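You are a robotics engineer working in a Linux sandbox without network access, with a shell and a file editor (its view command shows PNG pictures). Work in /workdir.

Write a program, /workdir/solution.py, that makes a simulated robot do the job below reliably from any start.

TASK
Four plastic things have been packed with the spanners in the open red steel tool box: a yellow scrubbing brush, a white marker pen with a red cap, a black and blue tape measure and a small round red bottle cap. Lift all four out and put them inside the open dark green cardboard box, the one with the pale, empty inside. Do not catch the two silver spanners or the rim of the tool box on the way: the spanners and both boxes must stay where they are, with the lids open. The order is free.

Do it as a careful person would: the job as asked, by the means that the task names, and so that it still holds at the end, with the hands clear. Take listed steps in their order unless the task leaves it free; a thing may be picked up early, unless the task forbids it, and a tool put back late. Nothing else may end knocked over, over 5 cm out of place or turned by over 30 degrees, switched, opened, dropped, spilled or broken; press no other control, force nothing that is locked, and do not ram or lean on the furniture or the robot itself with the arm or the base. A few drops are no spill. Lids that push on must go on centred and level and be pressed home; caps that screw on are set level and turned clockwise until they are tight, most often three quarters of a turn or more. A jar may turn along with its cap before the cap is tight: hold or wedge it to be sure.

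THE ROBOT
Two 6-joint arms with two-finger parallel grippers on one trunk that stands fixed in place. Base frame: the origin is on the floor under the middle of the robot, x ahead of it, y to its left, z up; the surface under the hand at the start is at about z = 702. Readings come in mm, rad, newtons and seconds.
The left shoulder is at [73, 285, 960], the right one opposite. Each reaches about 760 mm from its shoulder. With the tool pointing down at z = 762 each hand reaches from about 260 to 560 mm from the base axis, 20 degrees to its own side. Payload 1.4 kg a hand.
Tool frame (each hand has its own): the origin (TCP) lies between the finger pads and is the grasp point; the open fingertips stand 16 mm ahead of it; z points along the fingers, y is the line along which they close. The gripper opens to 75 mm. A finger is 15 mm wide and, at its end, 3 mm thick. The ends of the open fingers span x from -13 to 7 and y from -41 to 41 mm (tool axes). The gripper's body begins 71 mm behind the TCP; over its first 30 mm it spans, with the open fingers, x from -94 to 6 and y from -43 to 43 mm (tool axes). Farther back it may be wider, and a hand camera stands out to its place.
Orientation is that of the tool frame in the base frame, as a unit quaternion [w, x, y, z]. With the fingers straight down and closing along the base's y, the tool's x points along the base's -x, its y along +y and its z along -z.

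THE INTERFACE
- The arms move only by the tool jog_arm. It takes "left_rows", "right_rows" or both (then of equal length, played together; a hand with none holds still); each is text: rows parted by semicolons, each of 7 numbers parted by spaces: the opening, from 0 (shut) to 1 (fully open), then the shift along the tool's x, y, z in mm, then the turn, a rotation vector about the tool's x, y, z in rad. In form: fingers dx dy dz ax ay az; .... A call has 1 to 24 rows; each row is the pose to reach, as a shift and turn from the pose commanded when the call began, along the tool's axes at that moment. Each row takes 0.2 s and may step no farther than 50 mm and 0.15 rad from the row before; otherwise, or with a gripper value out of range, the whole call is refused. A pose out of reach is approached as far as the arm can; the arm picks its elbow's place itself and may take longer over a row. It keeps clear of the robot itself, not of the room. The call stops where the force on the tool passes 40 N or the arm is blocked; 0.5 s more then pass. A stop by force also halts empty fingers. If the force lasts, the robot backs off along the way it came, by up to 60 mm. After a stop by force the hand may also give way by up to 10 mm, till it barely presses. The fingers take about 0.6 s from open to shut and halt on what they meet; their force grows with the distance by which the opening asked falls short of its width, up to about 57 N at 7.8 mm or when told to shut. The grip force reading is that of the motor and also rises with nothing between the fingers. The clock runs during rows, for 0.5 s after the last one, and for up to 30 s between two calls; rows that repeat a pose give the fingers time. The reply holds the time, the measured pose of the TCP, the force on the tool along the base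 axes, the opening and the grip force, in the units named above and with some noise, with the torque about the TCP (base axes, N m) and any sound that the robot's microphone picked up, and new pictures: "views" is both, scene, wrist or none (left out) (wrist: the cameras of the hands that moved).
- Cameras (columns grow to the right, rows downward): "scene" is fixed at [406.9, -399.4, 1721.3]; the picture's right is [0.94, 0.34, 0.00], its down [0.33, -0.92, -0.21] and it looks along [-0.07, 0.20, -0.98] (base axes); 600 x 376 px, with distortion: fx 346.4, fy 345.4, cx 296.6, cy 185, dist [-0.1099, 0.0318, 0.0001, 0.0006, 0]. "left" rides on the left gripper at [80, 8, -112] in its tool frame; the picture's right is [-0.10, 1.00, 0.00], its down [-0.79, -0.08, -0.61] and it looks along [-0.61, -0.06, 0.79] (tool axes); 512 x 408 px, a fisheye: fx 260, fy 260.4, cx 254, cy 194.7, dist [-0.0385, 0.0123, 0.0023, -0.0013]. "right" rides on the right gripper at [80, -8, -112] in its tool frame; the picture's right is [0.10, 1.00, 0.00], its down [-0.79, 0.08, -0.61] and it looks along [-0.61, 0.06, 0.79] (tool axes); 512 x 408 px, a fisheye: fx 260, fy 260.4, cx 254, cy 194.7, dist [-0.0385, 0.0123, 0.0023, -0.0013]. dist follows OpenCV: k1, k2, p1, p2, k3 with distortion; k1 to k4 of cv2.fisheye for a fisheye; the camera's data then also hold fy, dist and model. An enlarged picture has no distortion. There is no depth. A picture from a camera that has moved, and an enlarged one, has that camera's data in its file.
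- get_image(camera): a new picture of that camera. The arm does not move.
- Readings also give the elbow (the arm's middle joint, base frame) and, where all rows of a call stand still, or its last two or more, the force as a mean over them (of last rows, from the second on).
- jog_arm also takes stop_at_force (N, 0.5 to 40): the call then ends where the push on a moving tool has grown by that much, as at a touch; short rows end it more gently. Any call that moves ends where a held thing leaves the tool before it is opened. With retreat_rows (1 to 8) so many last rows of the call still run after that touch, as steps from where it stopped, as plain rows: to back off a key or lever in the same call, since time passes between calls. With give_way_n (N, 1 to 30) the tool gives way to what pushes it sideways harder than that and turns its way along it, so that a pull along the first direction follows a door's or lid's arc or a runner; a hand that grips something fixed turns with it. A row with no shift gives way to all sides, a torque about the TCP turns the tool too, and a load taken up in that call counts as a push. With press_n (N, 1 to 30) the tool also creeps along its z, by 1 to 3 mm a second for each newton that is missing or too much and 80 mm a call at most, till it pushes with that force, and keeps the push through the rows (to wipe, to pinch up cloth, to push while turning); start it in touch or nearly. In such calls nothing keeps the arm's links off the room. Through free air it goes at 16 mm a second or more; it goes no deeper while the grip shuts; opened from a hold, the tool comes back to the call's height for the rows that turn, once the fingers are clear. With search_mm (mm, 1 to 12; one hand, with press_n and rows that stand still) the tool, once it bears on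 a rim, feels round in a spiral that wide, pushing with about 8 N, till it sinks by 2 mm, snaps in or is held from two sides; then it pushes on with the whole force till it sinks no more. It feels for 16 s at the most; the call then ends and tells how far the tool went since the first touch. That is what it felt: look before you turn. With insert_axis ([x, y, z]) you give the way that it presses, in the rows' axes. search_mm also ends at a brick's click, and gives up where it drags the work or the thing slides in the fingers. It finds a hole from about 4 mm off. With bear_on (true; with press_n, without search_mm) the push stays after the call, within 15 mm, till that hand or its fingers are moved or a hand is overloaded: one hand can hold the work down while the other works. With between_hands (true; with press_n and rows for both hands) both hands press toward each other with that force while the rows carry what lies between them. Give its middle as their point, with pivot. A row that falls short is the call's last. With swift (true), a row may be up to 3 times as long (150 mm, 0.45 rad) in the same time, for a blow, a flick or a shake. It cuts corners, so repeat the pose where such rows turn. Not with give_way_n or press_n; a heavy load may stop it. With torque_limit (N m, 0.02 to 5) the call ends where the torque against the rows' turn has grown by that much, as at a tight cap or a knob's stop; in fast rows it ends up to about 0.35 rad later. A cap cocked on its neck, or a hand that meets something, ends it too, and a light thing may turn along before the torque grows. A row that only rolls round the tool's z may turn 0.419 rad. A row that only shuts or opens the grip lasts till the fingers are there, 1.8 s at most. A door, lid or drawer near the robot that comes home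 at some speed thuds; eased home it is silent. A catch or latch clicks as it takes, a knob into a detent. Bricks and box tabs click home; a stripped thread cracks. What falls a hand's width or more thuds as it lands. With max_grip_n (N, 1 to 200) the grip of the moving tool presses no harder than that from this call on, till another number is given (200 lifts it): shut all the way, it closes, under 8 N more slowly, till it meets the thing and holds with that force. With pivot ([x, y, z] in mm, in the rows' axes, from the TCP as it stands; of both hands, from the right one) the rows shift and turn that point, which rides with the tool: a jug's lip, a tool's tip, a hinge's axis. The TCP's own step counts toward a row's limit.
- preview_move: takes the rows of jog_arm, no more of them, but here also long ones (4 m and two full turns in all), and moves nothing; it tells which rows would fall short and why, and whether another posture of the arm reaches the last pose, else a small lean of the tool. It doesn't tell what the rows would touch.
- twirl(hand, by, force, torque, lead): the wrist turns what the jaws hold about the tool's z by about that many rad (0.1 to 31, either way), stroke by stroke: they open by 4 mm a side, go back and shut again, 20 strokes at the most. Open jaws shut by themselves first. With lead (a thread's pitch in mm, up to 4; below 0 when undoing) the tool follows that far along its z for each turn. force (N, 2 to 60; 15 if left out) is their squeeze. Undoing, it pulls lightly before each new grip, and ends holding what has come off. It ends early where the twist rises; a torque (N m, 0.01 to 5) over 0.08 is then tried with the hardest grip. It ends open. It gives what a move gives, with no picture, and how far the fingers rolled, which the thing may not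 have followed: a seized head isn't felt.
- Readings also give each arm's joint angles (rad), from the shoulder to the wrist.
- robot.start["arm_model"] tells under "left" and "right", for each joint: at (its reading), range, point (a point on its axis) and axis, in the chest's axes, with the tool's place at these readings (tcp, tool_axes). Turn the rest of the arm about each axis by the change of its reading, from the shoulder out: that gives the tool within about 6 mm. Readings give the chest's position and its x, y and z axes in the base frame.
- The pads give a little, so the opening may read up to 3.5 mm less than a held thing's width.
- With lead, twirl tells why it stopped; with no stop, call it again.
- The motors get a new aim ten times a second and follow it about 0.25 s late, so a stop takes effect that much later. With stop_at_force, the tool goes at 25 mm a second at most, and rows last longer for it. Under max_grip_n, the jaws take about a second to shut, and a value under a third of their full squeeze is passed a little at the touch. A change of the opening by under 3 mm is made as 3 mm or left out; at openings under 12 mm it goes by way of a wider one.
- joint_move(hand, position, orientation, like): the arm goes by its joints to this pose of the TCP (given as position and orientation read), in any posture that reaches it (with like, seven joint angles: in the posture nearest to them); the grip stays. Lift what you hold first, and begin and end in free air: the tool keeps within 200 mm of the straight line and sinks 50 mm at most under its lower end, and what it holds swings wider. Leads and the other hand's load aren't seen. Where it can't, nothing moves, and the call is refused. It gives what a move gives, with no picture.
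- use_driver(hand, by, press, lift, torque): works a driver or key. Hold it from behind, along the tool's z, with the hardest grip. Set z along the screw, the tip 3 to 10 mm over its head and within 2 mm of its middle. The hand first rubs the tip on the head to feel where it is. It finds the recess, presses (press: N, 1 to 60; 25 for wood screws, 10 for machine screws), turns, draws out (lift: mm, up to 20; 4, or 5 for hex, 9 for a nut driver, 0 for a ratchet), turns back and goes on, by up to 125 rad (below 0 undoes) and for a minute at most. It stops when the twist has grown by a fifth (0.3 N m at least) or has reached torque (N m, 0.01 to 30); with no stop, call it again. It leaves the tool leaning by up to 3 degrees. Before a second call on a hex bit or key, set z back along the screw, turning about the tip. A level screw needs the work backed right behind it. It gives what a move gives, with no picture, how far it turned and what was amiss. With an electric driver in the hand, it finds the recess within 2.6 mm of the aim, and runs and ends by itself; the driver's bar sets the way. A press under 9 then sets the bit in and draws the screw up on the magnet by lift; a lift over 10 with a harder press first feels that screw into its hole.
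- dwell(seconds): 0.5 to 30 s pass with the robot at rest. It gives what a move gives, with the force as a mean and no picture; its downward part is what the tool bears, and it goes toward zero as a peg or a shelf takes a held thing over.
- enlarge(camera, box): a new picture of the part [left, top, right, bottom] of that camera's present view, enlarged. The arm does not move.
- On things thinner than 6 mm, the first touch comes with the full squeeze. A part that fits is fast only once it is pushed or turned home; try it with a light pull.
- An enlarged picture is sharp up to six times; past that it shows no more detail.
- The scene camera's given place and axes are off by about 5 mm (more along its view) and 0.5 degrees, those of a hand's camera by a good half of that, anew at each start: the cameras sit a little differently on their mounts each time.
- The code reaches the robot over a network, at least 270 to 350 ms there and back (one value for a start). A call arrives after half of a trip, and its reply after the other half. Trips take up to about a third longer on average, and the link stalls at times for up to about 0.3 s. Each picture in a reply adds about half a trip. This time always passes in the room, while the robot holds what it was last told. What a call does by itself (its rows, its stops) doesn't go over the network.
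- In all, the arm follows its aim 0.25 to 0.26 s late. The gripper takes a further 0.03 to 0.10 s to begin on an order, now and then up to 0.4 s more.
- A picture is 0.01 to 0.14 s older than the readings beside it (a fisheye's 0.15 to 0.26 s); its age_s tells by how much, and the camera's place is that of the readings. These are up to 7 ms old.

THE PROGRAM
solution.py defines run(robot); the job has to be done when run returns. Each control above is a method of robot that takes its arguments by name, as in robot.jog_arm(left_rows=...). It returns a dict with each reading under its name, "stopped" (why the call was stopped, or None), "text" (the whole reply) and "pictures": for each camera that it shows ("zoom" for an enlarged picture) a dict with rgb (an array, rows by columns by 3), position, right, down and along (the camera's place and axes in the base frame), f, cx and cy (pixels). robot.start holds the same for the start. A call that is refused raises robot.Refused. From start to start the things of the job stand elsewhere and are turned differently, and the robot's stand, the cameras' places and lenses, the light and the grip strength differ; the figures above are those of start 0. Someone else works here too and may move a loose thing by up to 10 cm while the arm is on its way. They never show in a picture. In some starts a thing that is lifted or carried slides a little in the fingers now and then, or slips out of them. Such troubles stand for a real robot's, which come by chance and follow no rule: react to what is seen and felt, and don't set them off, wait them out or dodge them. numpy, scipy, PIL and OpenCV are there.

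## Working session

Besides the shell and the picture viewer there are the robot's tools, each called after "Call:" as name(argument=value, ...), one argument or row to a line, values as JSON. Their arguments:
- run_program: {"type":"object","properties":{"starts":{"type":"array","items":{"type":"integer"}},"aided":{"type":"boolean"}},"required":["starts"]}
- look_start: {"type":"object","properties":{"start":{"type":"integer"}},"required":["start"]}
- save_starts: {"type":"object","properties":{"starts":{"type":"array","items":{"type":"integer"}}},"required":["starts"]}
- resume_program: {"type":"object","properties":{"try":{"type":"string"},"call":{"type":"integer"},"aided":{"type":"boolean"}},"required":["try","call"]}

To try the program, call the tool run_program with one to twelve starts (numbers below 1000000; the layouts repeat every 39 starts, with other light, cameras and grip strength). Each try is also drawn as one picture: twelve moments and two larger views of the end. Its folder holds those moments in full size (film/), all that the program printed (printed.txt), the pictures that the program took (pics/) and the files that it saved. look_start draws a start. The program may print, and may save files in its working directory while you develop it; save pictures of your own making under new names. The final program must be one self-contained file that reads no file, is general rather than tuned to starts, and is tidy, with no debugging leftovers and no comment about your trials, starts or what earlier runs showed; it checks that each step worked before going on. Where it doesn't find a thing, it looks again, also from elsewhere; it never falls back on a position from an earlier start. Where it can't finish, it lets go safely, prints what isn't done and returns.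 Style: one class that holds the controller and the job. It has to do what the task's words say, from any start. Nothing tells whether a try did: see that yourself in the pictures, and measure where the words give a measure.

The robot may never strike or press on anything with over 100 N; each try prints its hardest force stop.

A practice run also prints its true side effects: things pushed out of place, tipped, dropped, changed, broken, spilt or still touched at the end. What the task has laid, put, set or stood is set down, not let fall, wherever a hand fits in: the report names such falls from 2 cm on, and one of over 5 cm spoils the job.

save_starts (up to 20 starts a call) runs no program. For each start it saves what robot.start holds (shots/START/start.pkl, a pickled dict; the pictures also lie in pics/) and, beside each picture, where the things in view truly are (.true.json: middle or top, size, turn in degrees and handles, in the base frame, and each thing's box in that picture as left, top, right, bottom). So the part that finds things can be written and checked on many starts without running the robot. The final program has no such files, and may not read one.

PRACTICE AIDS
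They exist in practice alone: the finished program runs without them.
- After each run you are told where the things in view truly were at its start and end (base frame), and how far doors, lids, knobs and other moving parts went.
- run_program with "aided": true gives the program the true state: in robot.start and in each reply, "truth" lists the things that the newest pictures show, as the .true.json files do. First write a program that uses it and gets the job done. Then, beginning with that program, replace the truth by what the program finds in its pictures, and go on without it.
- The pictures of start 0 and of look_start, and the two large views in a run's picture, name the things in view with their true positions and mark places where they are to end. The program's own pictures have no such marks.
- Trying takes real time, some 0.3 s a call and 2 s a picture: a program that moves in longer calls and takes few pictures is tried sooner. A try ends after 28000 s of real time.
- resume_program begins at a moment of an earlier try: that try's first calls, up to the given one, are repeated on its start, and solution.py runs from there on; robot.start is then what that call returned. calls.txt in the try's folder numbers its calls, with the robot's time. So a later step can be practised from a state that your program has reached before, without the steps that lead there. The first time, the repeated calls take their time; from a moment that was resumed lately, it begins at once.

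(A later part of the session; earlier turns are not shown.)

```bash
cd /workdir && cat src/e_look.py
```

```text
    # ------------------------------------------------------------------------- where the hand truly is

    def hand_view(self, hand, picture):
        view = view_of(picture, self.balance[hand])
        view.pose = self.tool(hand) @ self.arms[hand].mount
        return view

    def blockers(self, hand, without=(), tool=None):
        """What may stand between this hand's camera and the floor."""
        tool, held = self.tool(hand) if tool is None else tool, self.arms[hand].held
        return (self.surroundings(hand, without)[1:] + hand_solids(tool, self.opening(hand))
                + (thing_solids(held.name, tool @ held.carried) if held and held.name not in without else []))

    def has_sight(self, hand, q, place):
        """Would the hand's camera see enough of the place, at these joint angles, to tell where it is?"""
        chart, tool = self.charts[place], tool_pose(hand, q)
        if place == 'card':
            marks = apply(self.boxes[place], BOXES[place].edges[0, ::3] * [0.96, 0.96, 1])
        else:
            marks = self.floor_points(place, 1)
            marks = marks[np.linalg.norm(marks - tool[:3, 3], axis=1) < 450]
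            marks = marks[in_sight(chart.view, marks, chart.blockers)]
        view = Record(pose=tool @ self.arms[hand].mount, lens=self.robot.start['pictures'][hand])
        return in_sight(view, marks, self.blockers(hand, tool=tool)).sum() >= 40

    def locate(self, hand, picture, place):
        return self.watch_box(hand, picture) if place == 'card' else self.register(hand, picture, self.charts[place])

    def doubt_now(self, hand):
        """The covariance of the arm's error, which grows with the change of posture since the last look."""
        arm = self.arms[hand]
        moved = 0 if arm.seen_at is None else np.linalg.norm((self.read_joints(hand) - arm.seen_at) * LEVER)
        return arm.doubt + np.diag((ARM_DOUBT * (0.03 + min(moved / 1600, 0.25))) ** 2)

    def fit_arm(self, hand, picture, points, uv, prior, doubt):
        """The arm's error that best explains why the points show at uv, and the doubt that is left."""
        arm, view = self.arms[hand], view_of(picture)

        def shown(error):
            view.pose = self.tool(hand, error) @ arm.mount
            return pixels(view, points).ravel()

        error = arm.error
        for _ in range(5):
            now = shown(error)
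            slope = np.array([shown(error + step) - now for step in np.diag(ARM_DOUBT / 50)]).T / (ARM_DOUBT / 50)
            miss = uv.ravel() - now
            weight = min(25 / len(points), 1) / (1 + (miss / max(2 * np.median(np.abs(miss)), 1.5)) ** 2)
            left = inverse((slope.T * weight) @ slope + inverse(doubt))
            error = error + left @ ((slope.T * weight) @ miss + inverse(doubt) @ (prior - error))
        return error, left

    def register(self, hand, picture, chart):
        """Put the arm's error right by matching the ground in the picture with a chart of it. False if it fails."""
        arm, q = self.arms[hand], self.read_joints(hand)
        prior, doubt = arm.error, self.doubt_now(hand)
        for step, size, reach in ((2.5, 8, 20 if arm.seen_at is None else 11), (1.8, 8, 5), (1.25, 10, 3)):
            view = self.hand_view(hand, picture)
            old = sheet_of(chart.view, chart.frame, chart.half, step, chart.blockers)
            new = sheet_of(view, chart.frame, chart.half, step, self.blockers(hand))
            points, seen = matches(old, new, size, reach)
            agree = np.zeros(len(points), bool)
            if len(points) >= 8:
                agree = cv2.findHomography(points[:, :2], seen[:, :2], cv2.RANSAC, 1.3 * step)[1].ravel() > 0
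            if agree.sum() < 14:
                arm.error = prior
                DEBUG('register failed', step, len(points), agree.sum())
                return False
            arm.error, left = self.fit_arm(hand, picture, points[agree], pixels(view, seen[agree]), prior, doubt)
        arm.doubt, arm.seen_at = left, q
        DEBUG('register', agree.sum(), (self.tool(hand) - self.tool(hand, prior))[:3, 3])
        return True

    def watch_box(self, hand, picture):
        """Put the arm's error right by the edges of the green box."""
        arm, q, T = self.arms[hand], self.read_joints(hand), self.boxes['card']
        view, box = self.hand_view(hand, picture), BOXES['card']
        seen, share = trace(view, box.edges, T, self.blockers(hand), (14, 14, 10, 8))
        points = box.edges[0, ::6]
        DEBUG('box', (seen - T)[:3, 3], share)
        if share < 0.7 or np.linalg.norm(apply(seen, points) - apply(T, points), axis=1).max() > 28:
            return False
        points = points[framed(view, pixels(view, apply(seen, points)))]
        arm.error, arm.doubt = self.fit_arm(hand, picture, apply(T, points), pixels(view, apply(seen, points)),
                                            arm.error, self.doubt_now(hand))
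        arm.seen_at = q
        return True

    def watch_things(self, hand, picture, target):
        """Check the plastic things near the target against where they are believed to be."""
        view, place = self.hand_view(hand, picture), self.place_of(self.things[target])
        for name, T in list(self.things.items()):
            if name in TO_MOVE and self.place_of(T) == place:
                seen, agreed = recheck(view, name, T, self.blockers(hand, (name,)), place != 'steel')
                if agreed > (-0.1 if name == target else -0.5) and shift_between(seen, T) < 15:
                    if name == target:      # a close view tells the heading of long things only
                        self.things[name] = seen if name in LONG else shift(*(seen - T)[:3, 3]) @ T
                elif not any(name == other and shift_between(T, pose) < 5 for other, pose in self.alarms):
                    self.alarms.append((name, T))       # if the survey finds it there after all, it is trusted
                    raise RuntimeError(f'the {name} is not where it was')

    def watch_load(self, hand, picture):
        """Find how the load hangs in the fingers now, for it may have slid, tipped or rolled in them."""
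        held, tool, view = self.arms[hand].held, self.tool(hand), self.hand_view(hand, picture)
        backdrop = view.pose @ shift(0, -30, 170) @ turn(0, np.pi)
        sheet = sheet_of(view, backdrop, (130, 170), 2.0, hand_solids(tool, self.opening(hand)))
        shape, pivot = SHAPES[held.name], shift(*held.hold.point[0])
        score, spread = scorer(sheet, shape), np.array([3, 3, 4 * DEG, 2 * DEG, 5 * DEG])

        def carried(p):
            x, z, pitch, yaw, roll = p.T
            rolled = held.carried @ pivot @ turn(0, roll) @ inverse(pivot)
            return shift(x, 0, z) @ turn(1, pitch) @ turn(2, yaw) @ rolled

        def likelihood(p):
            return score(tool @ carried(p)) - 15 * ((p / spread) ** 2).sum(1)

        best = climb(likelihood, np.zeros(5), spread, 12, 48)[0]
        DEBUG('load', best / [1, 1, DEG, DEG, DEG], judge(sheet, shape, tool @ carried(best))[2])
        if judge(sheet, shape, tool @ carried(best))[2] > 0.75:
            held.carried = carried(best)

    # ------------------------------------------------------------------------------------- mapping the bench

    def view(self, camera):
        return view_of(self.robot.get_image(camera=camera)['pictures'][camera], self.balance[camera])

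    def zoom(self, points):
        """An enlarged view of the scene round these points."""
        scene = view_of(self.robot.start['pictures']['scene'])
        uv, size = pixels(scene, points), np.array(scene.rgb.shape[1::-1])
        uv = uv[(uv > -99).all(1)]
        box = np.r_[np.clip(uv.min(0), 0, size - 40), np.clip(uv.max(0) + 1, 40, size)]
        reply = self.robot.enlarge(camera='scene', box=[int(v) for v in box])
        return view_of(reply['pictures']['zoom'], self.balance['scene'])

    def robot_solids(self):
        return TRUNK + [s for hand in HANDS for s in arm_solids(hand, self.joints(hand))]

    def footprints(self):
        return np.vstack([apply(T, oblong(*BOXES[name].half, 0))[:, :2] for name, T in self.boxes.items()])

    def box_masks(self):
        """The boxes with all that is in them, and a margin: what shows there does not lie on the bench."""
        masks = []
        for name, T in self.boxes.items():
            x, y = BOXES[name].half
            masks += BOXES[name].solids(T) + [solid(T, (-x, -y, BENCH), (x, y, CARD_RIM))]
        return [Record(**{**vars(s), 'pad': 5}) for s in masks]

    def place_of(self, T):
        for name, box in self.boxes.items():
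            if (np.abs((inverse(box) @ T)[:2, 3]) < BOXES[name].half).all():
                return name
        return 'bench'

    def set_out(self):
        """Find the tool box, whose lid stands high, before the arms move."""
        scene = view_of(self.robot.start['pictures']['scene'], self.balance['scene'])
        sheets = [bench_sheet(self.hand_view(hand, self.robot.start['pictures'][hand]), self.blockers(hand))
                  for hand in HANDS]
        for T in box_guesses(BOXES['steel'], bench_sheet(scene, self.robot_solids()), *sheets):
            self.boxes.setdefault('steel', T)

    def map_box(self, name, scene):
        """Fit the box where it was last seen, or else search the whole bench for it."""
        box, old = BOXES[name], self.boxes.get(name)
        others = [s for other, T in self.boxes.items() if other != name for s in BOXES[other].solids(T)]
        guesses = box_guesses(box, bench_sheet(scene, self.robot_solids()))
        for guess in chain([old] * (name in self.charts), guesses):
            T, view = guess, self.zoom(apply(guess, box.frame))
            for spread in (12, 5):
                blockers = self.robot_solids() + others + box.solids(T @ shift(z=-3))
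                T, share = trace(view, box.edges, T, blockers, (spread, spread, 0, spread))
            DEBUG('map', name, guess is not old, T[:2, 3], yaw_of(T) / DEG, share)
            if share > 0.72 and (guess is not old or np.abs(apply(T, box.frame) - apply(old, box.frame)).max() < 8):
                break
        else:
            raise RuntimeError(f'the {name} box is not to be seen')
        if guess is not old:
            for thing, pose in self.things.items():
                if self.place_of(pose) == name:
                    self.things[thing] = T @ inverse(old) @ pose
        self.boxes[name] = T
        self.charts[name] = Record(view=view, frame=T @ shift(z=FLOOR), half=box.half, suspect=None)

    def map_bench(self, scene):
        """Chart the bench round the boxes. A stray thing can only be where it has changed, or out of sight."""
        low, high = self.footprints().min(0) - 170, self.footprints().max(0) + 170
        frame, half = shift(*(low + high) / 2, BENCH), (high - low) / 2
        blockers = self.surroundings(None)[1:] + self.box_masks()
        before, now = (sheet_of(view, frame, half, 4.0, blockers) for view in (self.first_scene, scene))
        change = now.seen * (blur(np.abs(np.log((now.rgb + 10) / (before.rgb + 10))).max(-1), 1) > 0.2)
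        self.charts['bench'] = Record(view=self.zoom(apply(frame, oblong(*half, 0))), frame=frame, half=half,
                                      suspect=np.maximum(cv2.dilate(change, np.ones((21, 21))), 1 - now.seen))

    def find_bottles(self, scene):
        """Whatever could be a tall red bottle beside the boxes; the arms keep off it."""
        tool_box = solid(self.boxes['steel'], (-210, -140, BENCH), (210, 170, 810))
        for _ in range(3):
            sheet = bench_sheet(scene, self.robot_solids() + self.surroundings(None)[1:] + [tool_box], 800.0)
            patches = cv2.erode(np.float32(clue(sheet, 'ruddy') > 0.5), np.ones((5, 5)))
            clue(sheet, 'dark')[cv2.dilate(patches, np.ones((29, 29))) == 0] = 0      # its dark cap is close to red
            T, area = best_fit(sheet, 'bottle', shift(z=BENCH))
            if area < 1500:
                break
            DEBUG('bottle', T[:2, 3], area)
            self.bottles.append(T)

    def seek(self, place, view, blockers):
        """Hunt in this view of a place for the things that are missing."""
        chart, blockers = self.charts[place], blockers + self.box_masks() * (place == 'bench')
        for name in TO_FIND:
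            if name not in self.things and (name in TO_MOVE or place == 'steel'):
                frame = chart.frame @ shift(z=np.ptp(corners_of(name)[:, 2]) / 2)
                known = [s for other, T in self.things.items() for s in thing_solids(other, T)]
                step = 1.0 if place in BOXES else 2.0
                sheet = sheet_of(view, frame, chart.half, step, blockers + known, place != 'steel')
                if chart.suspect is not None:
                    sheet.seen *= cv2.resize(chart.suspect, sheet.seen.shape[::-1])
                T = hunt(sheet, name, chart.frame[2, 3], self.odds.get(name, 0.55))
                if T is not None and self.place_of(T) == place:
                    self.things[name] = T
                    DEBUG('found', name, place, T[:3, 3], yaw_of(T) / DEG, T[2, 2])

    def missing(self):
        return [name for name in TO_MOVE if name not in self.things]

    def survey(self):
        """Park the arms and find out where everything is now."""
        for hand in HANDS:
            self.park(hand)
        scene = self.view('scene')
        for name in ('card', 'steel'):
            self.map_box(name, scene)
        if self.first_scene is None:
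            self.first_scene = scene
            self.find_bottles(scene)
        self.charts.pop('bench', None)
        if any(self.place_of(T) == 'bench' for T in self.things.values()):
            self.map_bench(scene)
        doubtful = {}
        for name, T in list(self.things.items()):
            place, blockers = self.place_of(T), self.robot_solids() + self.surroundings(None, (name,))[1:]
            self.things[name], agreed = recheck(self.charts[place].view, name, T, blockers, place != 'steel')
            if agreed < (0.6 if name in TO_MOVE else 0.4) or shift_between(self.things[name], T) > 6:
                doubtful[name] = self.things.pop(name), agreed
        fixtures = self.robot_solids() + self.surroundings(None, TO_FIND)[1:]
        for place in ('steel', 'card'):
            self.seek(place, self.charts[place].view, fixtures)
        for name, (T, agreed) in doubtful.items():
            if agreed > 0.15:
                self.things.setdefault(name, T)
        if self.missing() and scene is not self.first_scene:
            if 'bench' not in self.charts:
                self.map_bench(scene)
            self.seek('bench', self.charts['bench'].view, fixtures)
        for chart in self.charts.values():
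            chart.blockers = self.robot_solids() + self.surroundings(None)[1:]
        for place in self.charts:
            self.look_round(place)

    def floor_points(self, place, height=10):
        chart = self.charts[place]
        return apply(chart.frame, grid(*[np.arange(20 - h, h - 19, 15) for h in chart.half], (height,)).T)

    def look_round(self, place):
        """Look for missing things with a hand's camera, in the parts of a place that the scene camera can't see."""
        chart, points = self.charts[place], self.floor_points(place)
        if place == 'bench':
            points = points[[self.place_of(shift(*point)) == place for point in points]]
        points = points[~in_sight(chart.view, points, chart.blockers)]
        for _ in range(3):
            if not self.missing() or len(points) < 3:
                return
            hand, q, share = max(((hand, *self.viewpoint(hand, points)) for hand in HANDS), key=lambda v: v[2])
            if not share:
                return
            self.get_bearings(hand)
            self.park(other_than(hand))
            self.go(hand, q, look=True)
            picture = self.reading['pictures'][hand]
            if self.locate(hand, picture, place):
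                view = self.hand_view(hand, picture)
                self.seek(place, view, self.blockers(hand, TO_FIND))
                points = points[~in_sight(view, points, self.blockers(hand))]

    def fit_camera(self, hand):
        """Find how the camera sits on the hand, from the outline of the open fingers."""
        arm, view = self.arms[hand], self.view(hand)
        view.pose = arm.mount
        fingers, share = trace(view, FINGER_EDGES, shift(), [], (6, 6, 6, 0.3))
        DEBUG('fingers', fingers[:3, 3], share)
        arm.fitted = share > 0.6 and np.abs(fingers[:3, 3]).max() < 18
        if arm.fitted:
            arm.mount = inverse(fingers) @ arm.mount

    def get_bearings(self, hand):
        """Before an arm first works close to things, learn its error from a roomy look into the tool box."""
        chart, points = self.charts['steel'], self.floor_points('steel')
        if not self.arms[hand].fitted and self.opening(hand) > FULL_OPENING - 1:
            self.fit_camera(hand)
        for _ in range(3):
            if self.arms[hand].seen_at is not None:
                return
            self.park(other_than(hand))
            q = self.viewpoint(hand, points[in_sight(chart.view, points, chart.blockers)])[0]
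            if q is not None:
                self.go(hand, q, look=True)
                self.register(hand, self.reading['pictures'][hand], chart)
        if self.arms[hand].seen_at is None:
            raise RuntimeError(f'the {hand} hand does not see where it is')
```

```bash
cd /workdir && cat dev/t_shift.py dev/t_topple.py; cat dev/build.py; cat dev/bench.py
```

```text
"""offline: play the job's decisions on true layouts"""
from t_plan import *
from multiprocessing import Pool
def one(s):
    J=setup(s);out=[str(s)];t=time.time()
    def move(options,later=()):
        w,c=J.leave_room(options,later) if later else (options[0],0);g=w.grasp;J.arms[g.hand].seen_at=g.q;p=J.place_of(J.things[g.name]);J.things[g.name]=w.thing
        z=level_of(g.name,w.thing)-FLOOR;roll=abs(np.arcsin(w.tool[2,1]))/DEG
        S=J.surroundings(None,(g.name,))[1:];gp=gaps([(w.thing[None],filling_of(g.name))],S)[0,0]
        gs=[min([x for x,s in zip(gp,S) if s.tag==tag],default=60) for tag in ('card','packed')]
        out.append(f'| {"clash " if c>100 else ""}{g.name[:4]} {g.hand[0]}{g.hold.width:.0f} {g.cost:.0f}+{w.cost-g.cost:.0f}'+(f' r{roll:.0f}' if roll>9 else '')+(' RELAY' if J.place_of(w.thing)=='steel' else ' REPACK' if p=='card' else f' [{gs[0]:.0f},{gs[1]:.0f}]' if g.name=='brush' else '')+(f' RISE{z:.0f}' if z>1 else ''))
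    def drag(w):
        out.append(f'| drag {w.name[:4]} {w.hand[0]} {w.cost:.0f}>{w.after:.0f}');J.things[w.name]=w.thing
    J.move,J.drag=move,drag
    while not all(J.tries[n]>=8 for n in J.left_over()): J.advance()
    return ' '.join(out+['LEFT '+str(J.left_over()) if J.left_over() else '',f'{time.time()-t:.0f}s'])
with Pool(2) as p:
    for r in p.imap(one,[int(a) for a in sys.argv[1:]] or [s for s in starts if s<39 and s!=9]+[55]): print(r,flush=True)
"""offline packing when things topple on their first lift: which(t/b/tb) layouts..."""
from t_plan import *
from multiprocessing import Pool
which=sys.argv[1]
def one(s):
    J=setup(s);im=np.zeros((400,520,3),np.uint8);C=inverse(J.boxes['card']);t=time.time()
    px=lambda p:np.int32((apply(C,p)[:,:2]*[2,-2]+[260,220]))
    cv2.rectangle(im,(260-212,220-148),(260+212,220+148),(0,160,0));y=[12];log=[]
    todo={n for n in ('tape measure','brush') if n[0] in which};rng=np.random.default_rng(s)
    def move(options,later=()):
        w,c=J.leave_room(options,later) if later else (options[0],0);g=w.grasp;J.arms[g.hand].seen_at=g.q
        if g.name in todo:
            todo.remove(g.name);T=J.things[g.name]
            for _ in range(200):
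                N=set_down(g.name,planar(*(T[:2,3]+rng.normal(size=2)*25),yaw_of(T)+rng.normal()*(0.6 if g.name!='brush' else 0.15))@SHAPES[g.name].rests[rng.integers(1,3)],FLOOR)
                if J.place_of(N)=='steel' and gaps([(N[None],filling_of(g.name))],J.surroundings(None,(g.name,)+SPANNERS)[1:]).min()>1: break
            J.things[g.name]=N;log.append('drop');return
        J.things[g.name]=w.thing
        log.append(f'{g.name[:2]}>{J.place_of(w.thing)[0]}{level_of(g.name,w.thing)-FLOOR:.0f}({g.cost:.0f}+{w.cost-g.cost:.0f})')
    def drag(w): J.things[w.name]=w.thing;log.append('drag '+w.name[:2])
    J.move,J.drag=move,drag
    import copy
    while not all(J.tries[n]>=8 for n in J.left_over()):
        keep=dict(J.things);J.advance()
        for k in keep: J.things.setdefault(k,keep[k])
    for n in TO_MOVE:
        col=[(255,255,255),(255,120,0),(0,0,255),(0,255,255)][TO_MOVE.index(n)]
        cv2.polylines(im,[cv2.convexHull(px(apply(J.things[n],corners_of(n))))],True,col,2)
    cv2.putText(im,str(s),(2,20),0,0.7,(255,255,255))
    print(s,*log,'LEFT' if J.left_over() else '',*J.left_over(),f'{time.time()-t:.0f}s',flush=True)
    return cv2.resize(im,None,fx=0.6,fy=0.6,interpolation=cv2.INTER_AREA)
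with Pool(2) as p: mont(p.map(one,map(int,sys.argv[2:]),1),'v/a.png',4)
"""python dev/build.py dev|final"""
import sys,glob,re
src=''.join(open(f).read() for f in sorted(glob.glob('/workdir/src/*.py')))
if sys.argv[1]=='final':
    src=re.sub(r'^ *DEBUG\(.*\n','',src,flags=re.M)
else:
    src+=open('/workdir/dev/wrap.py').read()
open('/workdir/solution.py','w').write(src);compile(src,'s','exec');print(len(src.splitlines()),'lines')

# practice only: lay one thing on the bench, forget it, and let the job find it again
_move = Job.move
def _stray(self, options, later=()):
    name = options[0].grasp.name
    pick = TO_MOVE[int(self.robot.start['pictures']['scene']['rgb'].sum()) % 4]
    if getattr(self, 'strayed', False) or name != pick or self.place_of(options[0].thing) != 'card':
        return _move(self, options, later)
    T = self.things[name]
    fence = ConvexHull(self.footprints()).equations
    p = RANDOM.uniform([*self.footprints().min(0) - 60, -np.pi], [*self.footprints().max(0) + 60, np.pi], (6000, 3))
    p = p[((p[:, :2] @ fence[:, :2].T + fence[:, 2]).max(1) < 45) & (p[:, 0] > 380)]
    p = p[[self.place_of(shift(x, y)) == 'bench' for x, y, _ in p]]
    poses = set_down(name, planar(*p.T) @ attitude_of(T), BENCH + 3)
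    solids = self.surroundings(None, (name,))
    gap = gaps([(poses, filling_of(name))], solids[1:])[:, 0]
    free = gap.min(1) > 12
    ways = self.placings(self.choice_of_grasps(name, T), poses[free], risk(gap[free]).sum(1) * 0, solids)
    DEBUG('STRAY', name, len(ways), ways and ways[0].thing[:3, 3])
    if not ways:
        return _move(self, options, later)
    self.strayed = True
    self.map_bench(self.first_scene)
    self.charts['bench'].blockers = self.robot_solids() + self.surroundings(None)[1:]
    _approach = self.approach
    self.approach = lambda hand, path, place, look, target=None: (path, self.room_now(hand)) if place == 'bench' else _approach(hand, path, place, look, target)
    try:
        _move(self, ways)
    finally:
        del self.approach
    DEBUG('STRAYED', name, self.things.pop(name)[:3, 3])
Job.move = _stray
```

```bash
cd /workdir && cat src/a_geom.py
```

```text
"""Move the four plastic things from the red tool box into the green cardboard box.

The scene camera maps the bench. Each hand picture is matched against that map, which tells where the hand
truly is. Grasps, places and paths are chosen for the room they leave round the arm, and each step is checked.
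Units are mm and rad; poses are 4 x 4 matrices in the base frame.
"""
from itertools import chain, product
from types import SimpleNamespace as Record

import cv2
import numpy as np
from scipy.spatial import ConvexHull
from scipy.spatial.transform import Rotation

cv2.ipp.setUseIPP(False)        # OpenCV's own template matching is far quicker on small pictures

DEG = np.pi / 180
BENCH, FLOOR = 702.0, 705.0     # heights of the bench and of the floor of either box
RANDOM = np.random.default_rng(0)


# ---------------------------------------------------------------------------------------------------- poses

def turn(axis, angle):
    angle = np.asarray(angle, float)
    i, j = (axis + 1) % 3, (axis + 2) % 3
    T = np.zeros(angle.shape + (4, 4))
    T[..., axis, axis] = T[..., 3, 3] = 1
    T[..., i, i] = T[..., j, j] = np.cos(angle)
    T[..., j, i] = np.sin(angle)
    T[..., i, j] = -T[..., j, i]
    return T


def shift(x=0.0, y=0.0, z=0.0):
    T = np.zeros(np.broadcast(x, y, z).shape + (4, 4)) + np.eye(4)
    T[..., 0, 3], T[..., 1, 3], T[..., 2, 3] = x, y, z
    return T


def planar(x, y, yaw, z=0.0):
    return shift(x, y, z) @ turn(2, yaw)


def inverse(T):
    return np.linalg.inv(T)


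def apply(T, points):
    return np.asarray(points)[..., :3] @ T[..., :3, :3].swapaxes(-1, -2) + T[..., None, :3, 3]


def twist_of(T):
    return np.r_[T[:3, 3], Rotation.from_matrix(T[:3, :3]).as_rotvec()]


def pose_of(twist):
    T = shift(*twist[:3])
    T[:3, :3] = cv2.Rodrigues(np.array(twist[3:], float))[0]
    return T


def yaw_of(T):
    return np.arctan2(T[..., 1, 0], T[..., 0, 0])


def shift_between(A, B):
    return np.linalg.norm((A - B)[:3, 3])


def grid(*axes):
    return np.array(list(product(*axes)), float).T


# ------------------------------------------------------------------------------------------------- the arms

HANDS = ('right', 'left')
SIDE = {'right': 1, 'left': -1}
LIMITS = np.array([[-2.4, 2.4], [-1.3, 2.0], [0.5, 3.0], [-1.53, 1.53], [0.4, 2.74], [-2.05, 2.05]])
LEVER = np.array([450.0, 450.0, 350.0, 250.0, 200.0, 130.0])    # how far the hand sweeps per rad of each joint
STIFFNESS = np.array([80.0, 80.0, 80.0, 10.0, 10.0, 10.0])      # N m per rad
STRAIGHT = np.arctan2(60, 245)      # the elbow's angle at full stretch; past it the arm would fold the other way
PARKED = np.array([-1.2, -0.35, 1.75, 1.35, np.pi / 2, 0.0])
DOWN = turn(1, np.pi)
FLANGE = turn(1, np.pi / 2) @ shift(44, 0, 166.3)
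FULL_OPENING = 75.0


def other_than(hand):
    return HANDS[hand == 'right']


def link_poses(hand, q):
    """Poses of upper arm, forearm, the two wrist links and the tool."""
    s, q = SIDE[hand], np.moveaxis(np.asarray(q, float), -1, 0)
    upper = shift(60, -300 * s, 960) @ turn(2, s * q[0]) @ shift(20) @ turn(1, q[1])
    fore = upper @ shift(z=264) @ turn(1, q[2] - np.pi / 2)
    wrist = fore @ shift(245, 0, 60) @ turn(1, q[3])
    knuckle = wrist @ shift(74) @ turn(2, s * (np.pi / 2 - q[4]))
    return upper, fore, wrist, knuckle, knuckle @ turn(0, s * q[5]) @ FLANGE


def tool_pose(hand, q):
    return link_poses(hand, q)[-1]


def joints_for(hand, T, least_bend=0.0):
    """Elbow-up joint angles for tool poses; a pose beyond reach is approached until the elbow has the least bend."""
    s = SIDE[hand]
    W = shift(-60, 300 * s, -960) @ T @ inverse(FLANGE)
    azimuth = np.arctan2(W[..., 1, 3], W[..., 0, 3])
    W = turn(2, -azimuth) @ W
    pitch = np.arctan2(-W[..., 2, 0], W[..., 0, 0])
    out, up = W[..., 0, 3] - 20 - 74 * np.cos(pitch), W[..., 2, 3] + 74 * np.sin(pitch)
    a, b = 264.0, np.hypot(245, 60)
    bend = np.arccos(np.clip((out ** 2 + up ** 2 - a * a - b * b) / (2 * a * b), -1, np.cos(least_bend)))
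    shoulder = np.arctan2(out, up) - np.arctan2(b * np.sin(bend), a + b * np.cos(bend))
    elbow = bend + STRAIGHT
    return np.stack([s * azimuth, shoulder, elbow, pitch - shoulder - elbow + np.pi / 2,
                     np.pi / 2 - s * np.arcsin(np.clip(W[..., 1, 0], -1, 1)),
                     s * np.arctan2(-W[..., 1, 2], W[..., 1, 1])], -1)


def sag(hand, q):
    """How far one newton that hangs at the tool pulls each joint off its aim."""
    heights = tool_pose(hand, q + np.vstack([np.zeros(6), 1e-3 * np.eye(6)]))[:, 2, 3]
    return (heights[1:] - heights[0]) / STIFFNESS


def resample(path, step):
    """The same path through joint space, in even steps."""
    path = np.asarray(path, float)
    length = np.r_[0, np.cumsum(np.linalg.norm(np.diff(path, axis=0) * LEVER, axis=1))]
    at = np.linspace(0, length[-1], int(length[-1] / step) + 2)
    return np.stack([np.interp(at, length, column) for column in path.T], 1)


def beads(radius, *corners, gap=12.0):
    """Balls (x, y, z, radius) strung along a line through the corners."""
    corners = np.array(corners, float)
    points = [corners[:1]] + [np.linspace(a, b, int(np.linalg.norm(b - a) / gap + 1.9))[1:]
                              for a, b in zip(corners[:-1], corners[1:])]
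    points = np.vstack(points)
    return np.c_[points, np.full(len(points), radius)]


def hand_balls(hand, opening):
    """Fingertips, rest of the fingers, gripper body and camera as balls in the tool frame."""
    def both(*strings):
        balls = np.vstack(strings) + [0, opening / 2, 0, 0]
        return np.vstack([balls, balls * [1, -1, 1, 1]])
    tips = both(beads(1.5, (4.5, 8, -12), (4.5, 1.5, 14.5), (-4, 1.5, 14.5), (-26, 3, -12), gap=7),
                beads(1.5, (4.5, 1.5, 4), (4.5, 1.5, -8)))
    fingers = both(beads(3, (3, 9, -21), (3, 23, -52), (-91, 23, -53), (-62, 8, -41), (-35, 3, -21)),
                   beads(3, (3, 23, -63), (-91, 23, -63), gap=16), beads(3, (-20, 7, -20), (-22, 17, -42)),
                   beads(3, (3, 3, -22), (3, 3, -52)), beads(3, (-91, 3, -53), (-91, 12, -53)))
    rail = [(1, -38), (1, 38), (-89, 38), (-89, -38), (1, -38)]
    body = np.vstack([beads(5, *[(x, y, z) for x, y in rail], gap=16) for z in (-68, -81)]
                     + [beads(29, (-44, 0, -95), (-44, 0, -170), gap=15), beads(14, (-83, 0, -86), (-83, 0, -98))])
    y = -8 * SIDE[hand]
    return [tips, fingers, body, np.vstack([beads(7, (-12, 0, -122), (70, y, -122)), [[88, y, -122, 19]]])]


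LINK_BALLS = [beads(44, (0, 0, 60), (0, 0, 264), gap=35),
              np.vstack([beads(37, (10, 0, 55), (215, 0, 60), gap=25), [[0, 0, 0, 52]]]),
              np.array([[0, 0, 0, 44], [22, 0, 18, 42], [42, 0, 42, 36]], float),
              np.array([[0, 0, 10, 33], [0, 0, 28, 35], [0, 0, 46, 37]], float)]


# --------------------------------------------------------------------------------------- room between things

FAR = 60.0      # gaps wider than this are all alike


def solid(T, low, high, pad=0.0, tag='', round_=False):
    """A block (or upright cylinder) that spans low to high in the frame T, thickened by pad."""
    low, high = np.array(low, float), np.array(high, float)
    return Record(frame=inverse(T @ shift(*(low + high) / 2)), half=(high - low) / 2, pad=pad, tag=tag, round=round_)


def gaps(groups, solids):
    """Gap of each group of balls, given as (poses, balls), to each solid: an array of poses x groups x solids."""
    frames = np.array([s.frame for s in solids], np.float32)
    half = np.array([s.half for s in solids], np.float32)
    pad = np.array([s.pad for s in solids], np.float32)
    round_ = np.array([s.round for s in solids])
    result = np.full((len(groups[0][0]), len(groups), len(solids)), FAR, np.float32)
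    for g, (poses, balls) in enumerate(groups):
        poses, balls = poses.astype(np.float32), balls.astype(np.float32)
        middle = np.append((balls[:, :3].min(0) + balls[:, :3].max(0)) / 2, np.float32(1))
        span = (np.linalg.norm(balls[:, :3] - middle[:3], axis=1) + balls[:, 3]).max()
        rough = ((poses @ middle) @ frames[:, :3].reshape(-1, 4).T).reshape(len(poses), -1, 3)
        rough = np.maximum(np.abs(rough) - half, 0)
        near = np.argwhere(np.einsum('psi,psi->ps', rough, rough) < (span + pad + FAR) ** 2)
        columns = np.vstack([balls[:, :3].T, np.ones(len(balls), np.float32)])
        for p, s in (near[i:i + 1500].T for i in range(0, len(near), 1500)):
            d = np.abs((frames[s, :3] @ poses[p]).reshape(-1, 4) @ columns).reshape(len(p), 3, -1)
            discs = round_[s]
            if discs.any():
                d[discs, 0], d[discs, 1] = np.hypot(d[discs, 0], d[discs, 1]), 0
            d -= half[s][:, :, None]
            inside = np.minimum(d.max(1), 0)
            np.maximum(d, 0, out=d)
            distance = np.sqrt(np.einsum('pik,pik->pk', d, d)) + inside - balls[:, 3]
            result[p, g, s] = np.minimum(distance.min(1) - pad[s], FAR)
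    return result


def risk(gap, scale=15.0):
    """Cost of a gap: about 1 at the given scale, rising fast below it."""
    floor = scale / 4
    return (scale / np.maximum(gap, floor)) ** 2 - (scale / FAR) ** 2 + 4 * np.maximum(floor - gap, 0)


# ---------------------------------------------------------------------------------- shapes of boxes and things

STEEL_HALF, STEEL_RIM = (192.5, 121.5), 778.0
STEEL_LID = shift(0, 124, STEEL_RIM) @ turn(0, -100 * DEG)      # the lid lies along -y of this frame
CARD_HALF, CARD_RIM = (111.0, 76.0), 773.0
CARD_LID = shift(0, 76, 775) @ turn(0, -150 * DEG)


def walls(T, half, low, high, thick, tag, middle=0.0):
    x, y = half
    T = T @ shift(y=middle)
    return [solid(T, (*a, low), (*b, high), tag=tag) for a, b in (
        ((-x, -y), (thick[0] - x, y)), ((x - thick[0], -y), (x, y)),
        ((-x, -y), (x, thick[1] - y)), ((-x, y - thick[1]), (x, y)))]


def steel_solids(T):
    lid = T @ STEEL_LID
    return (walls(T, STEEL_HALF, BENCH, STEEL_RIM, (4, 4), 'steel')
            + walls(lid, (194, 124), 0, 26, (5, 5), 'steel', -123)
            + [solid(lid, (-194, -247, 22), (194, 1, 27), tag='steel'),
               solid(lid, (-75, -140, 27), (75, -105, 65), tag='steel')]
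            + [solid(lid, (x - 22, -257, 0), (x + 22, -247, 24), tag='steel') for x in (-140, 140)]
            + [solid(T, (x - 16, -135, 740), (x + 16, -122, 795), tag='steel') for x in (-140, 140)])


def card_solids(T):
    lid = T @ CARD_LID
    ears = [lid @ shift(s * 111, -153) @ turn(2, s * 15 * DEG) @ shift(s * 23) for s in (-1, 1)]
    return (walls(T, CARD_HALF, BENCH, CARD_RIM, (5, 2), 'card')
            + [solid(lid, (-112, -154, -1), (112, 0, 2), tag='card lid'),
               solid(lid, (-112, -155, -66), (112, -152, 0), tag='card lid')]
            + [solid(ear, (-23, -3, -62), (23, 3, -8), tag='card lid') for ear in ears])


TRUNK = [solid(shift(), (-60, -415, 825), (172, 415, 893), tag='trunk'),
         solid(shift(), (-35, -35, 893), (35, 35, 1700), tag='trunk', round_=True)]


def arm_solids(hand, q):
    upper, fore, _, _, tool = link_poses(hand, q)
    return [solid(upper, (0, 0, 0), (0, 0, 264), 50), solid(fore, (0, 0, 50), (265, 0, 50), 50),
            solid(tool, (-85, -50, -250), (0, 50, 0), 20), solid(tool, (0, 0, -122), (90, 0, -122), 25)]


def hand_solids(tool, opening):
    """What the hand hides from its own camera."""
    solids = [solid(tool, (-94, -66, -200), (7, 66, -58))]
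    for side, (z0, z1, back, thick) in product((-1, 1), (
            (4, 16, -14, 5), (-8, 4, -23, 8), (-20, -8, -34, 12), (-32, -20, -50, 16), (-45, -32, -70, 21),
            (-60, -45, -94, 27))):
        y = sorted((side * (opening / 2 - 1), side * (opening / 2 + thick)))
        solids.append(solid(tool, (back, y[0], z0), (7, y[1], z1)))
    return solids


def loop(a, b, count=16):
    angle = np.arange(count) * 2 * np.pi / count
    return np.c_[a * np.cos(angle), b * np.sin(angle)]


def prism(outline, axis, *levels):
    """The outline repeated at these levels along the axis."""
    return np.vstack([np.insert(np.asarray(outline, float), axis, level, 1) for level in levels])


def rim(*corners):
    return beads(0, *[(x, y, 0) for x, y in corners + corners[:1]], gap=15)[:-1, :2]


def hold(point, axis, width, rolls=(0,), cost=0.0, skews=(0,), flat=True):
    """Where the pads go, along which line they close, and by how much the tool may be rolled or skewed off it."""
    return Record(point=np.array([point], float), axis=np.array(axis, float), width=width, rolls=rolls, cost=cost,
                  skews=skews, flat=flat)


def spanner(length, head):
    x = length / 2 - head / 2
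    return Record(parts=[(1, prism(rim((-x, -5), (x, -5), (x, 5), (-x, 5)), 2, 2, 5)),
                         (0.4, prism(loop(head * 0.35, head * 0.35, 8) - [x + head * 0.15, 0], 2, 0, 7)),
                         (0.6, prism(loop(head / 2, head / 2, 8) + [x, 0], 2, 0, 7))],
                  clues=('white',), rests=[shift()], blocks=[(0,), (1,), (2,)])


BRUSH_BLOCK = rim((-81, -17), (-75, -23), (45, -31.5), (58, -26), (78, -8), (81.5, 0), (78, 8), (58, 26), (45, 31.5),
                  (-75, 23), (-81, 17))
BRUSH_UNDERSIDE = prism([(-76, -21), (-76, 21), (62, 29), (62, -29)], 2, 23)
TAPE_SIDE = rim((-35, 0), (35, 0), (36, 30), (31, 48), (24, 61), (13, 65), (0, 66), (-13, 64), (-24, 56), (-32, 44),
                (-36, 28))
TAPE_CLIP = np.array([(-11, 15, 16), (-11, 15, 62), (11, 15, 62), (11, 15, 16)], float)
LYING = [turn(0, 90 * DEG), turn(0, -90 * DEG)]

# parts: convex pieces, each with a tone for each clue; blocks: which parts share a collision block;
# rests: ways to lie still, upright first; topple: the weight of a fit in another of them; force: the squeeze;
# leans: by how much the hand may lean sideways as it lets go; leeway: the gap credited to the thing as it is
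# set down, as it slips past what it brushes
SHAPES = {
    'tape measure': Record(
        clues=('dark',), parts=[(1, prism(TAPE_SIDE, 1, -15, 15)), (0, TAPE_CLIP), (0, TAPE_CLIP * [-1, -1, 1])],
        blocks=[(0,)], rests=[shift()] + LYING, topple=0.85, force=45, weight=1.5, leans=(), leeway=4,
        holds=[hold((x, 0, 45), (0, 1, 0), 32, (-8, 0, 8), abs(x) / 25, (-24, -12, 0, 12, 24)) for x in (-13, 0, 13)]
        + [hold((0, 0, 33), (0, 0, 1), 66, cost=1), hold((-1, 0, 34), (1, 0, 0), 68, (-8, 0, 8), 9)]),
    'marker pen': Record(
        clues=('white', 'red'),
        parts=[((1, 0), prism(loop(8.4, 8.4, 8), 0, *np.linspace(-60, 18, 6))),
               ((0, 1), prism(loop(9.2, 9.2, 8), 0, *np.linspace(20, 67.5, 4))),
               ((0, 1), prism(loop(7.5, 7.5, 8), 0, -67.5, -61))],
        blocks=[(0, 1, 2)], rests=[shift()], force=30, weight=0.2, leans=(-26, -13, 13, 26), leeway=3,
        holds=[hold((x, 0, 0), (0, 1, 0), 16.5, (-12, -6, 0, 6, 12), abs(x) / 30, (-12, 0, 12), False)
               for x in (-45, -25, -3, 35)]),
    'bottle cap': Record(
        clues=('red',), parts=[(1, prism(loop(20, 20), 2, -11, 11))],
        blocks=[(0,)], rests=[shift(), LYING[0]], topple=0.7, force=18, weight=0.1, leans=(-20, -10, 10, 20), leeway=5,
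        holds=[hold((0, 0, 0), (np.cos(a), np.sin(a), 0), 40, (-8, 0, 8)) for a in np.arange(12) * 15 * DEG]
        + [hold((0, 0, 0), (0, 0, 1), 22)]),
    'brush': Record(
        clues=('yellow',),
        parts=[(0, prism(BRUSH_BLOCK * 0.9, 2, 0, 12)), (1, prism(BRUSH_BLOCK, 2, 24, 37)),
               (1, np.vstack([prism(loop(13, 9.5, 8) + [0, 74], 0, *np.linspace(-52, 33, 5)),
                              prism(loop(9, 12, 6) - [62, 0], 2, 66), prism(loop(9, 12, 6) + [46, 0], 2, 62)])),
               (1, prism(loop(9, 12, 6) - [63, 0], 2, 38, 66)),
               (1, prism(loop(9, 12, 6) + [50, 0], 2, 38, 62)), (0, BRUSH_UNDERSIDE)],
        blocks=[(0, 1), (2,), (3,), (4,)], rests=[shift(), turn(0, 112 * DEG), turn(0, -112 * DEG)],
        topple=1.0, force=50, weight=1.0, leans=(), leeway=1,
        holds=[hold((3, 0, 73), (0, 1, 0), 26, (-45, -33, -22, -11, 0, 11, 22, 33, 45), 0, (-10, 0, 10), False),
               hold((0, 0, 74), (0, 0, 1), 20, (-30, -15, 0, 15, 30), 1, flat=False)]
        + [hold((-3, y, 19), (0, 0, 1), 37, (-24, -12, 0, 12, 24), 1, flat=False) for y in (-18, 18)]),
    'long spanner': spanner(174, 30),
    'short spanner': spanner(141, 23),
    'bottle': Record(
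        clues=('ruddy', 'dark'),
        parts=[((0.5, 0), prism(loop(36, 36), 2, 0, 100)),
               ((1, 0), np.vstack([prism(loop(36, 36), 2, 100, 135), prism(loop(18, 18), 2, 172)])),
               ((0, 2), prism(loop(19, 19), 2, 174, 194))], blocks=[(0, 1, 2)]),
}
TO_MOVE = ('marker pen', 'tape measure', 'bottle cap', 'brush')     # the tall brush would bar the way if it came sooner
SPANNERS = ('long spanner', 'short spanner')
TO_FIND = ('brush', 'tape measure', 'marker pen', 'bottle cap') + SPANNERS
ROUND, LONG = ('bottle cap', 'bottle'), ('marker pen', 'brush')


def corners_of(name):
    return np.vstack([points for _, points in SHAPES[name].parts])


def balls_of(name, T):
    points = apply(T, corners_of(name))
    return np.c_[points, np.ones(len(points))]


def filling_of(name):
    """Balls on and inside the thing, so that it can't straddle another unnoticed."""
    points = np.vstack([part + np.array(inward) * (part.mean(0) - part) for _, part in SHAPES[name].parts
                        for inward in (0, (0, 1, 0), (0.5, 0, 0.5), (0.2, 0.5, 0))])
    points = np.unique(points.round(), axis=0)
    return np.c_[points, np.ones(len(points))]


def thing_solids(name, T, tag=None):
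    shape = SHAPES[name]
    clouds = [np.vstack([shape.parts[i][1] for i in block]) for block in shape.blocks]
    return [solid(T, c.min(0), c.max(0), tag=tag or name, round_=name in ROUND) for c in clouds]


def level_of(name, T):
    return apply(T, corners_of(name))[..., 2].min(-1)


def set_down(name, T, level):
    """The poses T, raised or lowered until the thing rests on that level."""
    return shift(z=level - level_of(name, T)) @ T


def attitude_of(T):
    """The way a thing lies, apart from its place and heading."""
    return inverse(planar(*T[:2, 3], yaw_of(T), T[2, 3])) @ T
```

```bash
cd /workdir && cat src/c_ctrl.py; cat dev/t_topple2.py
```

```text
# -------------------------------------------------------------------------------------------------- the job

FRICTION = np.array([3, 10, 4, 4, 5, 6]) / 1000     # how far each joint trails its aim, in rad
ARM_DOUBT = np.r_[np.array([1.5, 1.2, 1.2, 2.5, 2.5, 3]) * DEG, 10, 10, 4]
NUDGE = 4.0         # gap credited to things in the green box, where a nudge does no harm
SLIDE = 10.0        # how far a carried thing may slide down in the fingers unnoticed
HOVER = 7.0         # height over a thing's top from which the fingertips press down to drag it
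PRESS = 11.0        # how far below the top they are then aimed; the soft arm makes a few newtons of it
AWKWARD = 17        # the cost of a grasp beyond which it is worth shifting the thing first
RASH = 28           # the cost beyond which a shift is not worth its risk
CLASH = 100         # the cost of planning one thing where it bars the way for another


class Job:
    """The controller and the job. A step that goes wrong raises RuntimeError, and the job takes stock anew."""

    def __init__(self, robot):
        self.robot, self.reading = robot, robot.start
        self.boxes, self.things, self.berths, self.charts, self.arms = {}, {}, {}, {}, {}
        self.bottles, self.first_scene, self.alarms = [], None, []
        self.tries, self.shifts, self.odds = dict.fromkeys(TO_MOVE, 0), dict.fromkeys(TO_MOVE, 0), {}
        self.balance = {camera: balance_of(picture) for camera, picture in robot.start['pictures'].items()}
        for hand in HANDS:
            mount = inverse(self.read_pose(hand)) @ view_of(robot.start['pictures'][hand]).pose
            self.arms[hand] = Record(
                aim=self.read_joints(hand), sense=np.zeros(6), grip=1.0, mount=mount, drift=0.2,
                fitted=False, error=np.zeros(9), doubt=np.diag(ARM_DOUBT ** 2), seen_at=None, held=None)

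    # ------------------------------------------------------------------------------------- where the arms are

    def read_pose(self, hand):
        T = shift(*self.reading[hand + '_position'])
        T[:3, :3] = Rotation.from_quat(np.roll(self.reading[hand + '_orientation'], -1)).as_matrix()
        return T

    def read_joints(self, hand):
        return joints_for(hand, self.read_pose(hand))

    def tool(self, hand, error=None):
        """The tool's true pose: the readings, put right by six joint offsets and a shift."""
        error = self.arms[hand].error if error is None else error
        return shift(*error[6:]) @ tool_pose(hand, self.read_joints(hand) + error[:6])

    def joints(self, hand):
        return joints_for(hand, self.tool(hand))

    def as_read(self, hand, q):
        """What the readings say at these true joint angles."""
        error = self.arms[hand].error
        return joints_for(hand, shift(*-error[6:]) @ tool_pose(hand, q)) - error[:6]

    def opening(self, hand):
        return self.reading[hand + '_opening']

    # ------------------------------------------------------------------------------------------------ moving

    def jog(self, hand, aims, **options):
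        """One call that takes the commanded pose through these joint angles."""
        arm, aims = self.arms[hand], joints_for(hand, tool_pose(hand, aims), least_bend=0.25)
        steps = inverse(tool_pose(hand, arm.aim)) @ tool_pose(hand, aims)
        rows = '; '.join(' '.join(f'{value:.5f}' for value in (arm.grip, *twist_of(T))) for T in steps)
        self.reading = self.robot.jog_arm(**{hand + '_rows': rows}, **options)
        arm.aim = aims[-1]
        if self.reading['stopped']:
            arm.aim, arm.drift = self.read_joints(hand), 1.0
            raise RuntimeError(f'the {hand} arm was stopped: {self.reading["stopped"]}')

    def lead(self, hand, q):
        """How far the aim has to lead these joint angles, against friction and the load's weight."""
        arm = self.arms[hand]
        return FRICTION * arm.sense + (SHAPES[arm.held.name].weight * sag(hand, q) if arm.held else 0)

    def rows_along(self, hand, path, room, speed):
        """Readings to pass through, one for each row: short steps where it is tight, and a rest at the end."""
        path = resample(path, 3)
        stride = speed if room is None else np.clip(0.8 * room(path).min(1), 7, speed)[1:]
        path = self.as_read(hand, path)
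        tools = tool_pose(hand, path)
        moves = np.array([twist_of(T) for T in inverse(tools[:-1]) @ tools[1:]])
        sweep = np.max([np.linalg.norm(moves[:, :3], axis=1), np.linalg.norm(moves[:, 3:], axis=1) * 300,
                        np.abs(np.diff(path, axis=0) * LEVER).max(1) / 2], axis=0)
        clock = np.r_[0, np.cumsum(sweep / stride)]
        ticks = np.linspace(0, clock[-1], int(clock[-1]) + 2)
        ticks = np.r_[ticks[1:-1], ticks[-1] - 0.3 * ticks[1], ticks[-1], ticks[-1]]
        return np.stack([np.interp(ticks, clock, column) for column in path.T], 1)

    def follow(self, hand, path, room=None, speed=40.0, look=False):
        """Move along a path of true joint angles. With look, the last reply holds the hand's picture."""
        arm, before = self.arms[hand], self.read_joints(hand)
        rows = self.rows_along(hand, path, room, speed)
        trim = arm.aim - before - self.lead(hand, before)
        parts = np.array_split(rows, (len(rows) + 23) // 24)
        for part in parts:
            aims, travel = [], 0.0
            for q in part:
                step, before = q - before, q
                travel += np.linalg.norm(step * LEVER)
                arm.sense = np.clip(arm.sense + np.where(np.abs(step) * LEVER > 0.25, step / 0.0015, 0), -1, 1)
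                trim = trim * np.exp(-np.linalg.norm(step * LEVER) / 40)
                aims.append(q + self.lead(hand, q) + trim)
            views = {'views': 'wrist'} if look and part is parts[-1] else {}
            self.jog(hand, self.ease_in(hand, np.array(aims)), **views)
            off = (tool_pose(hand, before) - self.read_pose(hand))[:3, 3]
            if np.linalg.norm(off) > 30:
                raise RuntimeError(f'the {hand} arm is {np.linalg.norm(off):.0f} mm off its path')
            if travel > 80:     # after a stop the commanded pose is known only roughly, and is learnt anew
                arm.aim = arm.aim - arm.drift * (before - self.read_joints(hand))
                arm.drift = max(arm.drift / (1 + arm.drift), 0.05)

    def ease_in(self, hand, aims):
        """Shorten any row that would be too long a step from the one before."""
        before = self.arms[hand].aim
        for aim in aims:
            step = twist_of(inverse(tool_pose(hand, before)) @ tool_pose(hand, aim))
            excess = max(np.linalg.norm(step[:3]) / 47, np.linalg.norm(step[3:]) / 0.14, 1)
            aim[:] = before = before + (aim - before) / excess
        return aims

    def settle(self, hand, q, tolerance):
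        """Correct what friction and sag have left, until the fingertips are at their goal or meet something."""
        before = np.inf
        for _ in range(3):
            miss = np.linalg.norm((self.tool(hand) - tool_pose(hand, q))[:3, 3])
            if miss < tolerance or miss > 0.8 * before:
                break
            before = miss
            self.follow(hand, [self.joints(hand), q], speed=8)

    def relieve(self, hand):
        """Stop pressing on whatever is in the way."""
        self.jog(hand, self.ease_in(hand, np.linspace(self.arms[hand].aim, self.read_joints(hand), 4)[1:]))

    def set_grip(self, hand, opening, **options):
        self.arms[hand].grip = float(np.clip(opening / FULL_OPENING, 0, 1))
        self.jog(hand, self.arms[hand].aim[None], **options)

    def go(self, hand, q, target=None, look=False):
        room = self.room_now(hand, target)
        self.follow(hand, self.path_to(hand, q, room), room, look=look)

    def approach(self, hand, path, place, look, target=None):
        """Follow the path into a place, with stops from which the hand's camera can tell where the hand is.
        At each, look(picture) gives the goal anew. The last stretch is left to the caller."""
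        located, room = False, self.room_now(hand, target)
        for distance in (170, 90, 35):
            path = resample(path, 3)
            steps = np.linalg.norm(np.diff(tool_pose(hand, path)[:, :3, 3], axis=0), axis=1)
            stop, tight = np.searchsorted(np.cumsum(steps), steps.sum() - np.array([distance, 90])) + 1
            if distance > 90 and (stop == 1 or room(path[stop:tight + 1]).min() > 18):
                continue
            stop = next((i for i in range(stop, 5 * located, -3) if self.has_sight(hand, path[i], place)), None)
            if stop is None:
                continue
            self.follow(hand, path[:stop + 1], room, look=True)
            picture, path = self.reading['pictures'][hand], path[stop:]
            if self.locate(hand, picture, place):
                located, goal = True, look(picture)
                room = self.room_now(hand, target)
                path = self.bend(hand, path, goal, room)
            elif not located:
                raise RuntimeError(f'the {hand} hand does not see what it should in front of it')
        return path, room

    def park(self, hand, target=None):
        if np.abs(self.read_joints(hand) - PARKED).max() > 0.25:
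            self.go(hand, PARKED, target)
from t_plan import *
from multiprocessing import Pool
def one(s):
    J=setup(s);log=[];out=[]
    todo={'brush'};rng=np.random.default_rng(s)
    def move(options,later=()):
        w,c=J.leave_room(options,later) if later else (options[0],0);g=w.grasp;J.arms[g.hand].seen_at=g.q
        if g.name in todo:
            todo.remove(g.name);T=J.things[g.name]
            for _ in range(200):
                N=set_down(g.name,planar(*(T[:2,3]+rng.normal(size=2)*25),yaw_of(T)+rng.normal()*(0.6 if g.name!='brush' else 0.15))@SHAPES[g.name].rests[rng.integers(1,3)],FLOOR)
                if J.place_of(N)=='steel' and gaps([(N[None],filling_of(g.name))],J.surroundings(None,(g.name,)+SPANNERS)[1:]).min()>1: break
            J.things[g.name]=N;return
        J.things[g.name]=w.thing
    def drag(w): J.things[w.name]=w.thing
    J.move,J.drag=move,drag
    while todo: J.advance()
    import pickle;pickle.dump({k:v for k,v in vars(J).items() if k in('things','boxes','berths','bottles','arms')},open(f'/tmp/top{s}.pkl','wb'))
    C=inverse(J.boxes['card']);f=lambda o:(len(o),o and (round(float(o[0].grasp.cost),1),round(float(o[0].cost),1)))
    out.append({n[:4]:np.round([*(C@J.things[n])[:2,3],yaw_of(C@J.things[n])/DEG]).tolist() for n in TO_MOVE})
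    out.append(('brush grasps',[(g.hand[0],g.hold.width,round(float(g.cost))) for g in J.choice_of_grasps('brush',J.things['brush'])][:5]))
    out.append(('empty',f(J.options('brush','card',TO_MOVE[:3])),'no tape',f(J.options('brush','card',('tape measure',),stack=True))))
    ways=J.options('tape measure','card');out.append(('tape',f(ways)))
    if ways:
        w,c=J.leave_room(ways,['brush'],stack=True);out.append(('plan',round(float(c)),np.round([*(C@w.thing)[:2,3],yaw_of(C@w.thing)/DEG]).tolist()))
        J.things['tape measure']=w.thing;out.append(('after',f(J.options('brush','card',stack=True))))
    print(s,*out,sep='\n  ',flush=True)
with Pool(2) as p: p.map(one,map(int,sys.argv[1:]),1)
```

```bash
cd /workdir && cp -r src src_v8 && time ./py dev/t_topple2.py 4 18 33 2>&1 | tail -30
```

```text
4
  {'mark': [26.0, -12.0, 2.0], 'tape': [-64.0, -23.0, -61.0], 'bott': [34.0, -48.0, -73.0], 'brus': [-380.0, 50.0, 37.0]}
  ('brush grasps', [])
  ('empty', (0, []), 'no tape', (0, []))
  ('tape', (562, (6.1, 8.9)))
  ('plan', 106, [-63.0, -25.0, -49.0])
  ('after', (0, []))
18
  {'mark': [-21.0, -15.0, 178.0], 'tape': [-21.0, -49.0, -1.0], 'bott': [71.0, -23.0, -84.0], 'brus': [306.0, 246.0, -94.0]}
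  ('brush grasps', [('r', 20, 20), ('l', 20, 30)])
  ('empty', (0, []), 'no tape', (0, []))
  ('tape', (466, (13.6, 15.5)))
  ('plan', 97, [-16.0, 54.0, 180.0])
  ('after', (0, []))
33
  {'mark': [-25.0, -19.0, -0.0], 'tape': [70.0, -24.0, -120.0], 'bott': [70.0, 43.0, 7.0], 'brus': [106.0, 303.0, -81.0]}
  ('brush grasps', [('l', 37, 8), ('l', 37, 9), ('l', 20, 11), ('l', 37, 11), ('l', 37, 13)])
  ('empty', (13, (11.3, 28.1)), 'no tape', (3, (8.5, 92.9)))
  ('tape', (435, (6.4, 8.7)))
  ('plan', 133, [-70.0, 30.0, -120.0])
  ('after', (158, (11.3, 85.9)))
real	3m7.281s
user	3m47.560s
sys	0m48.267s
```

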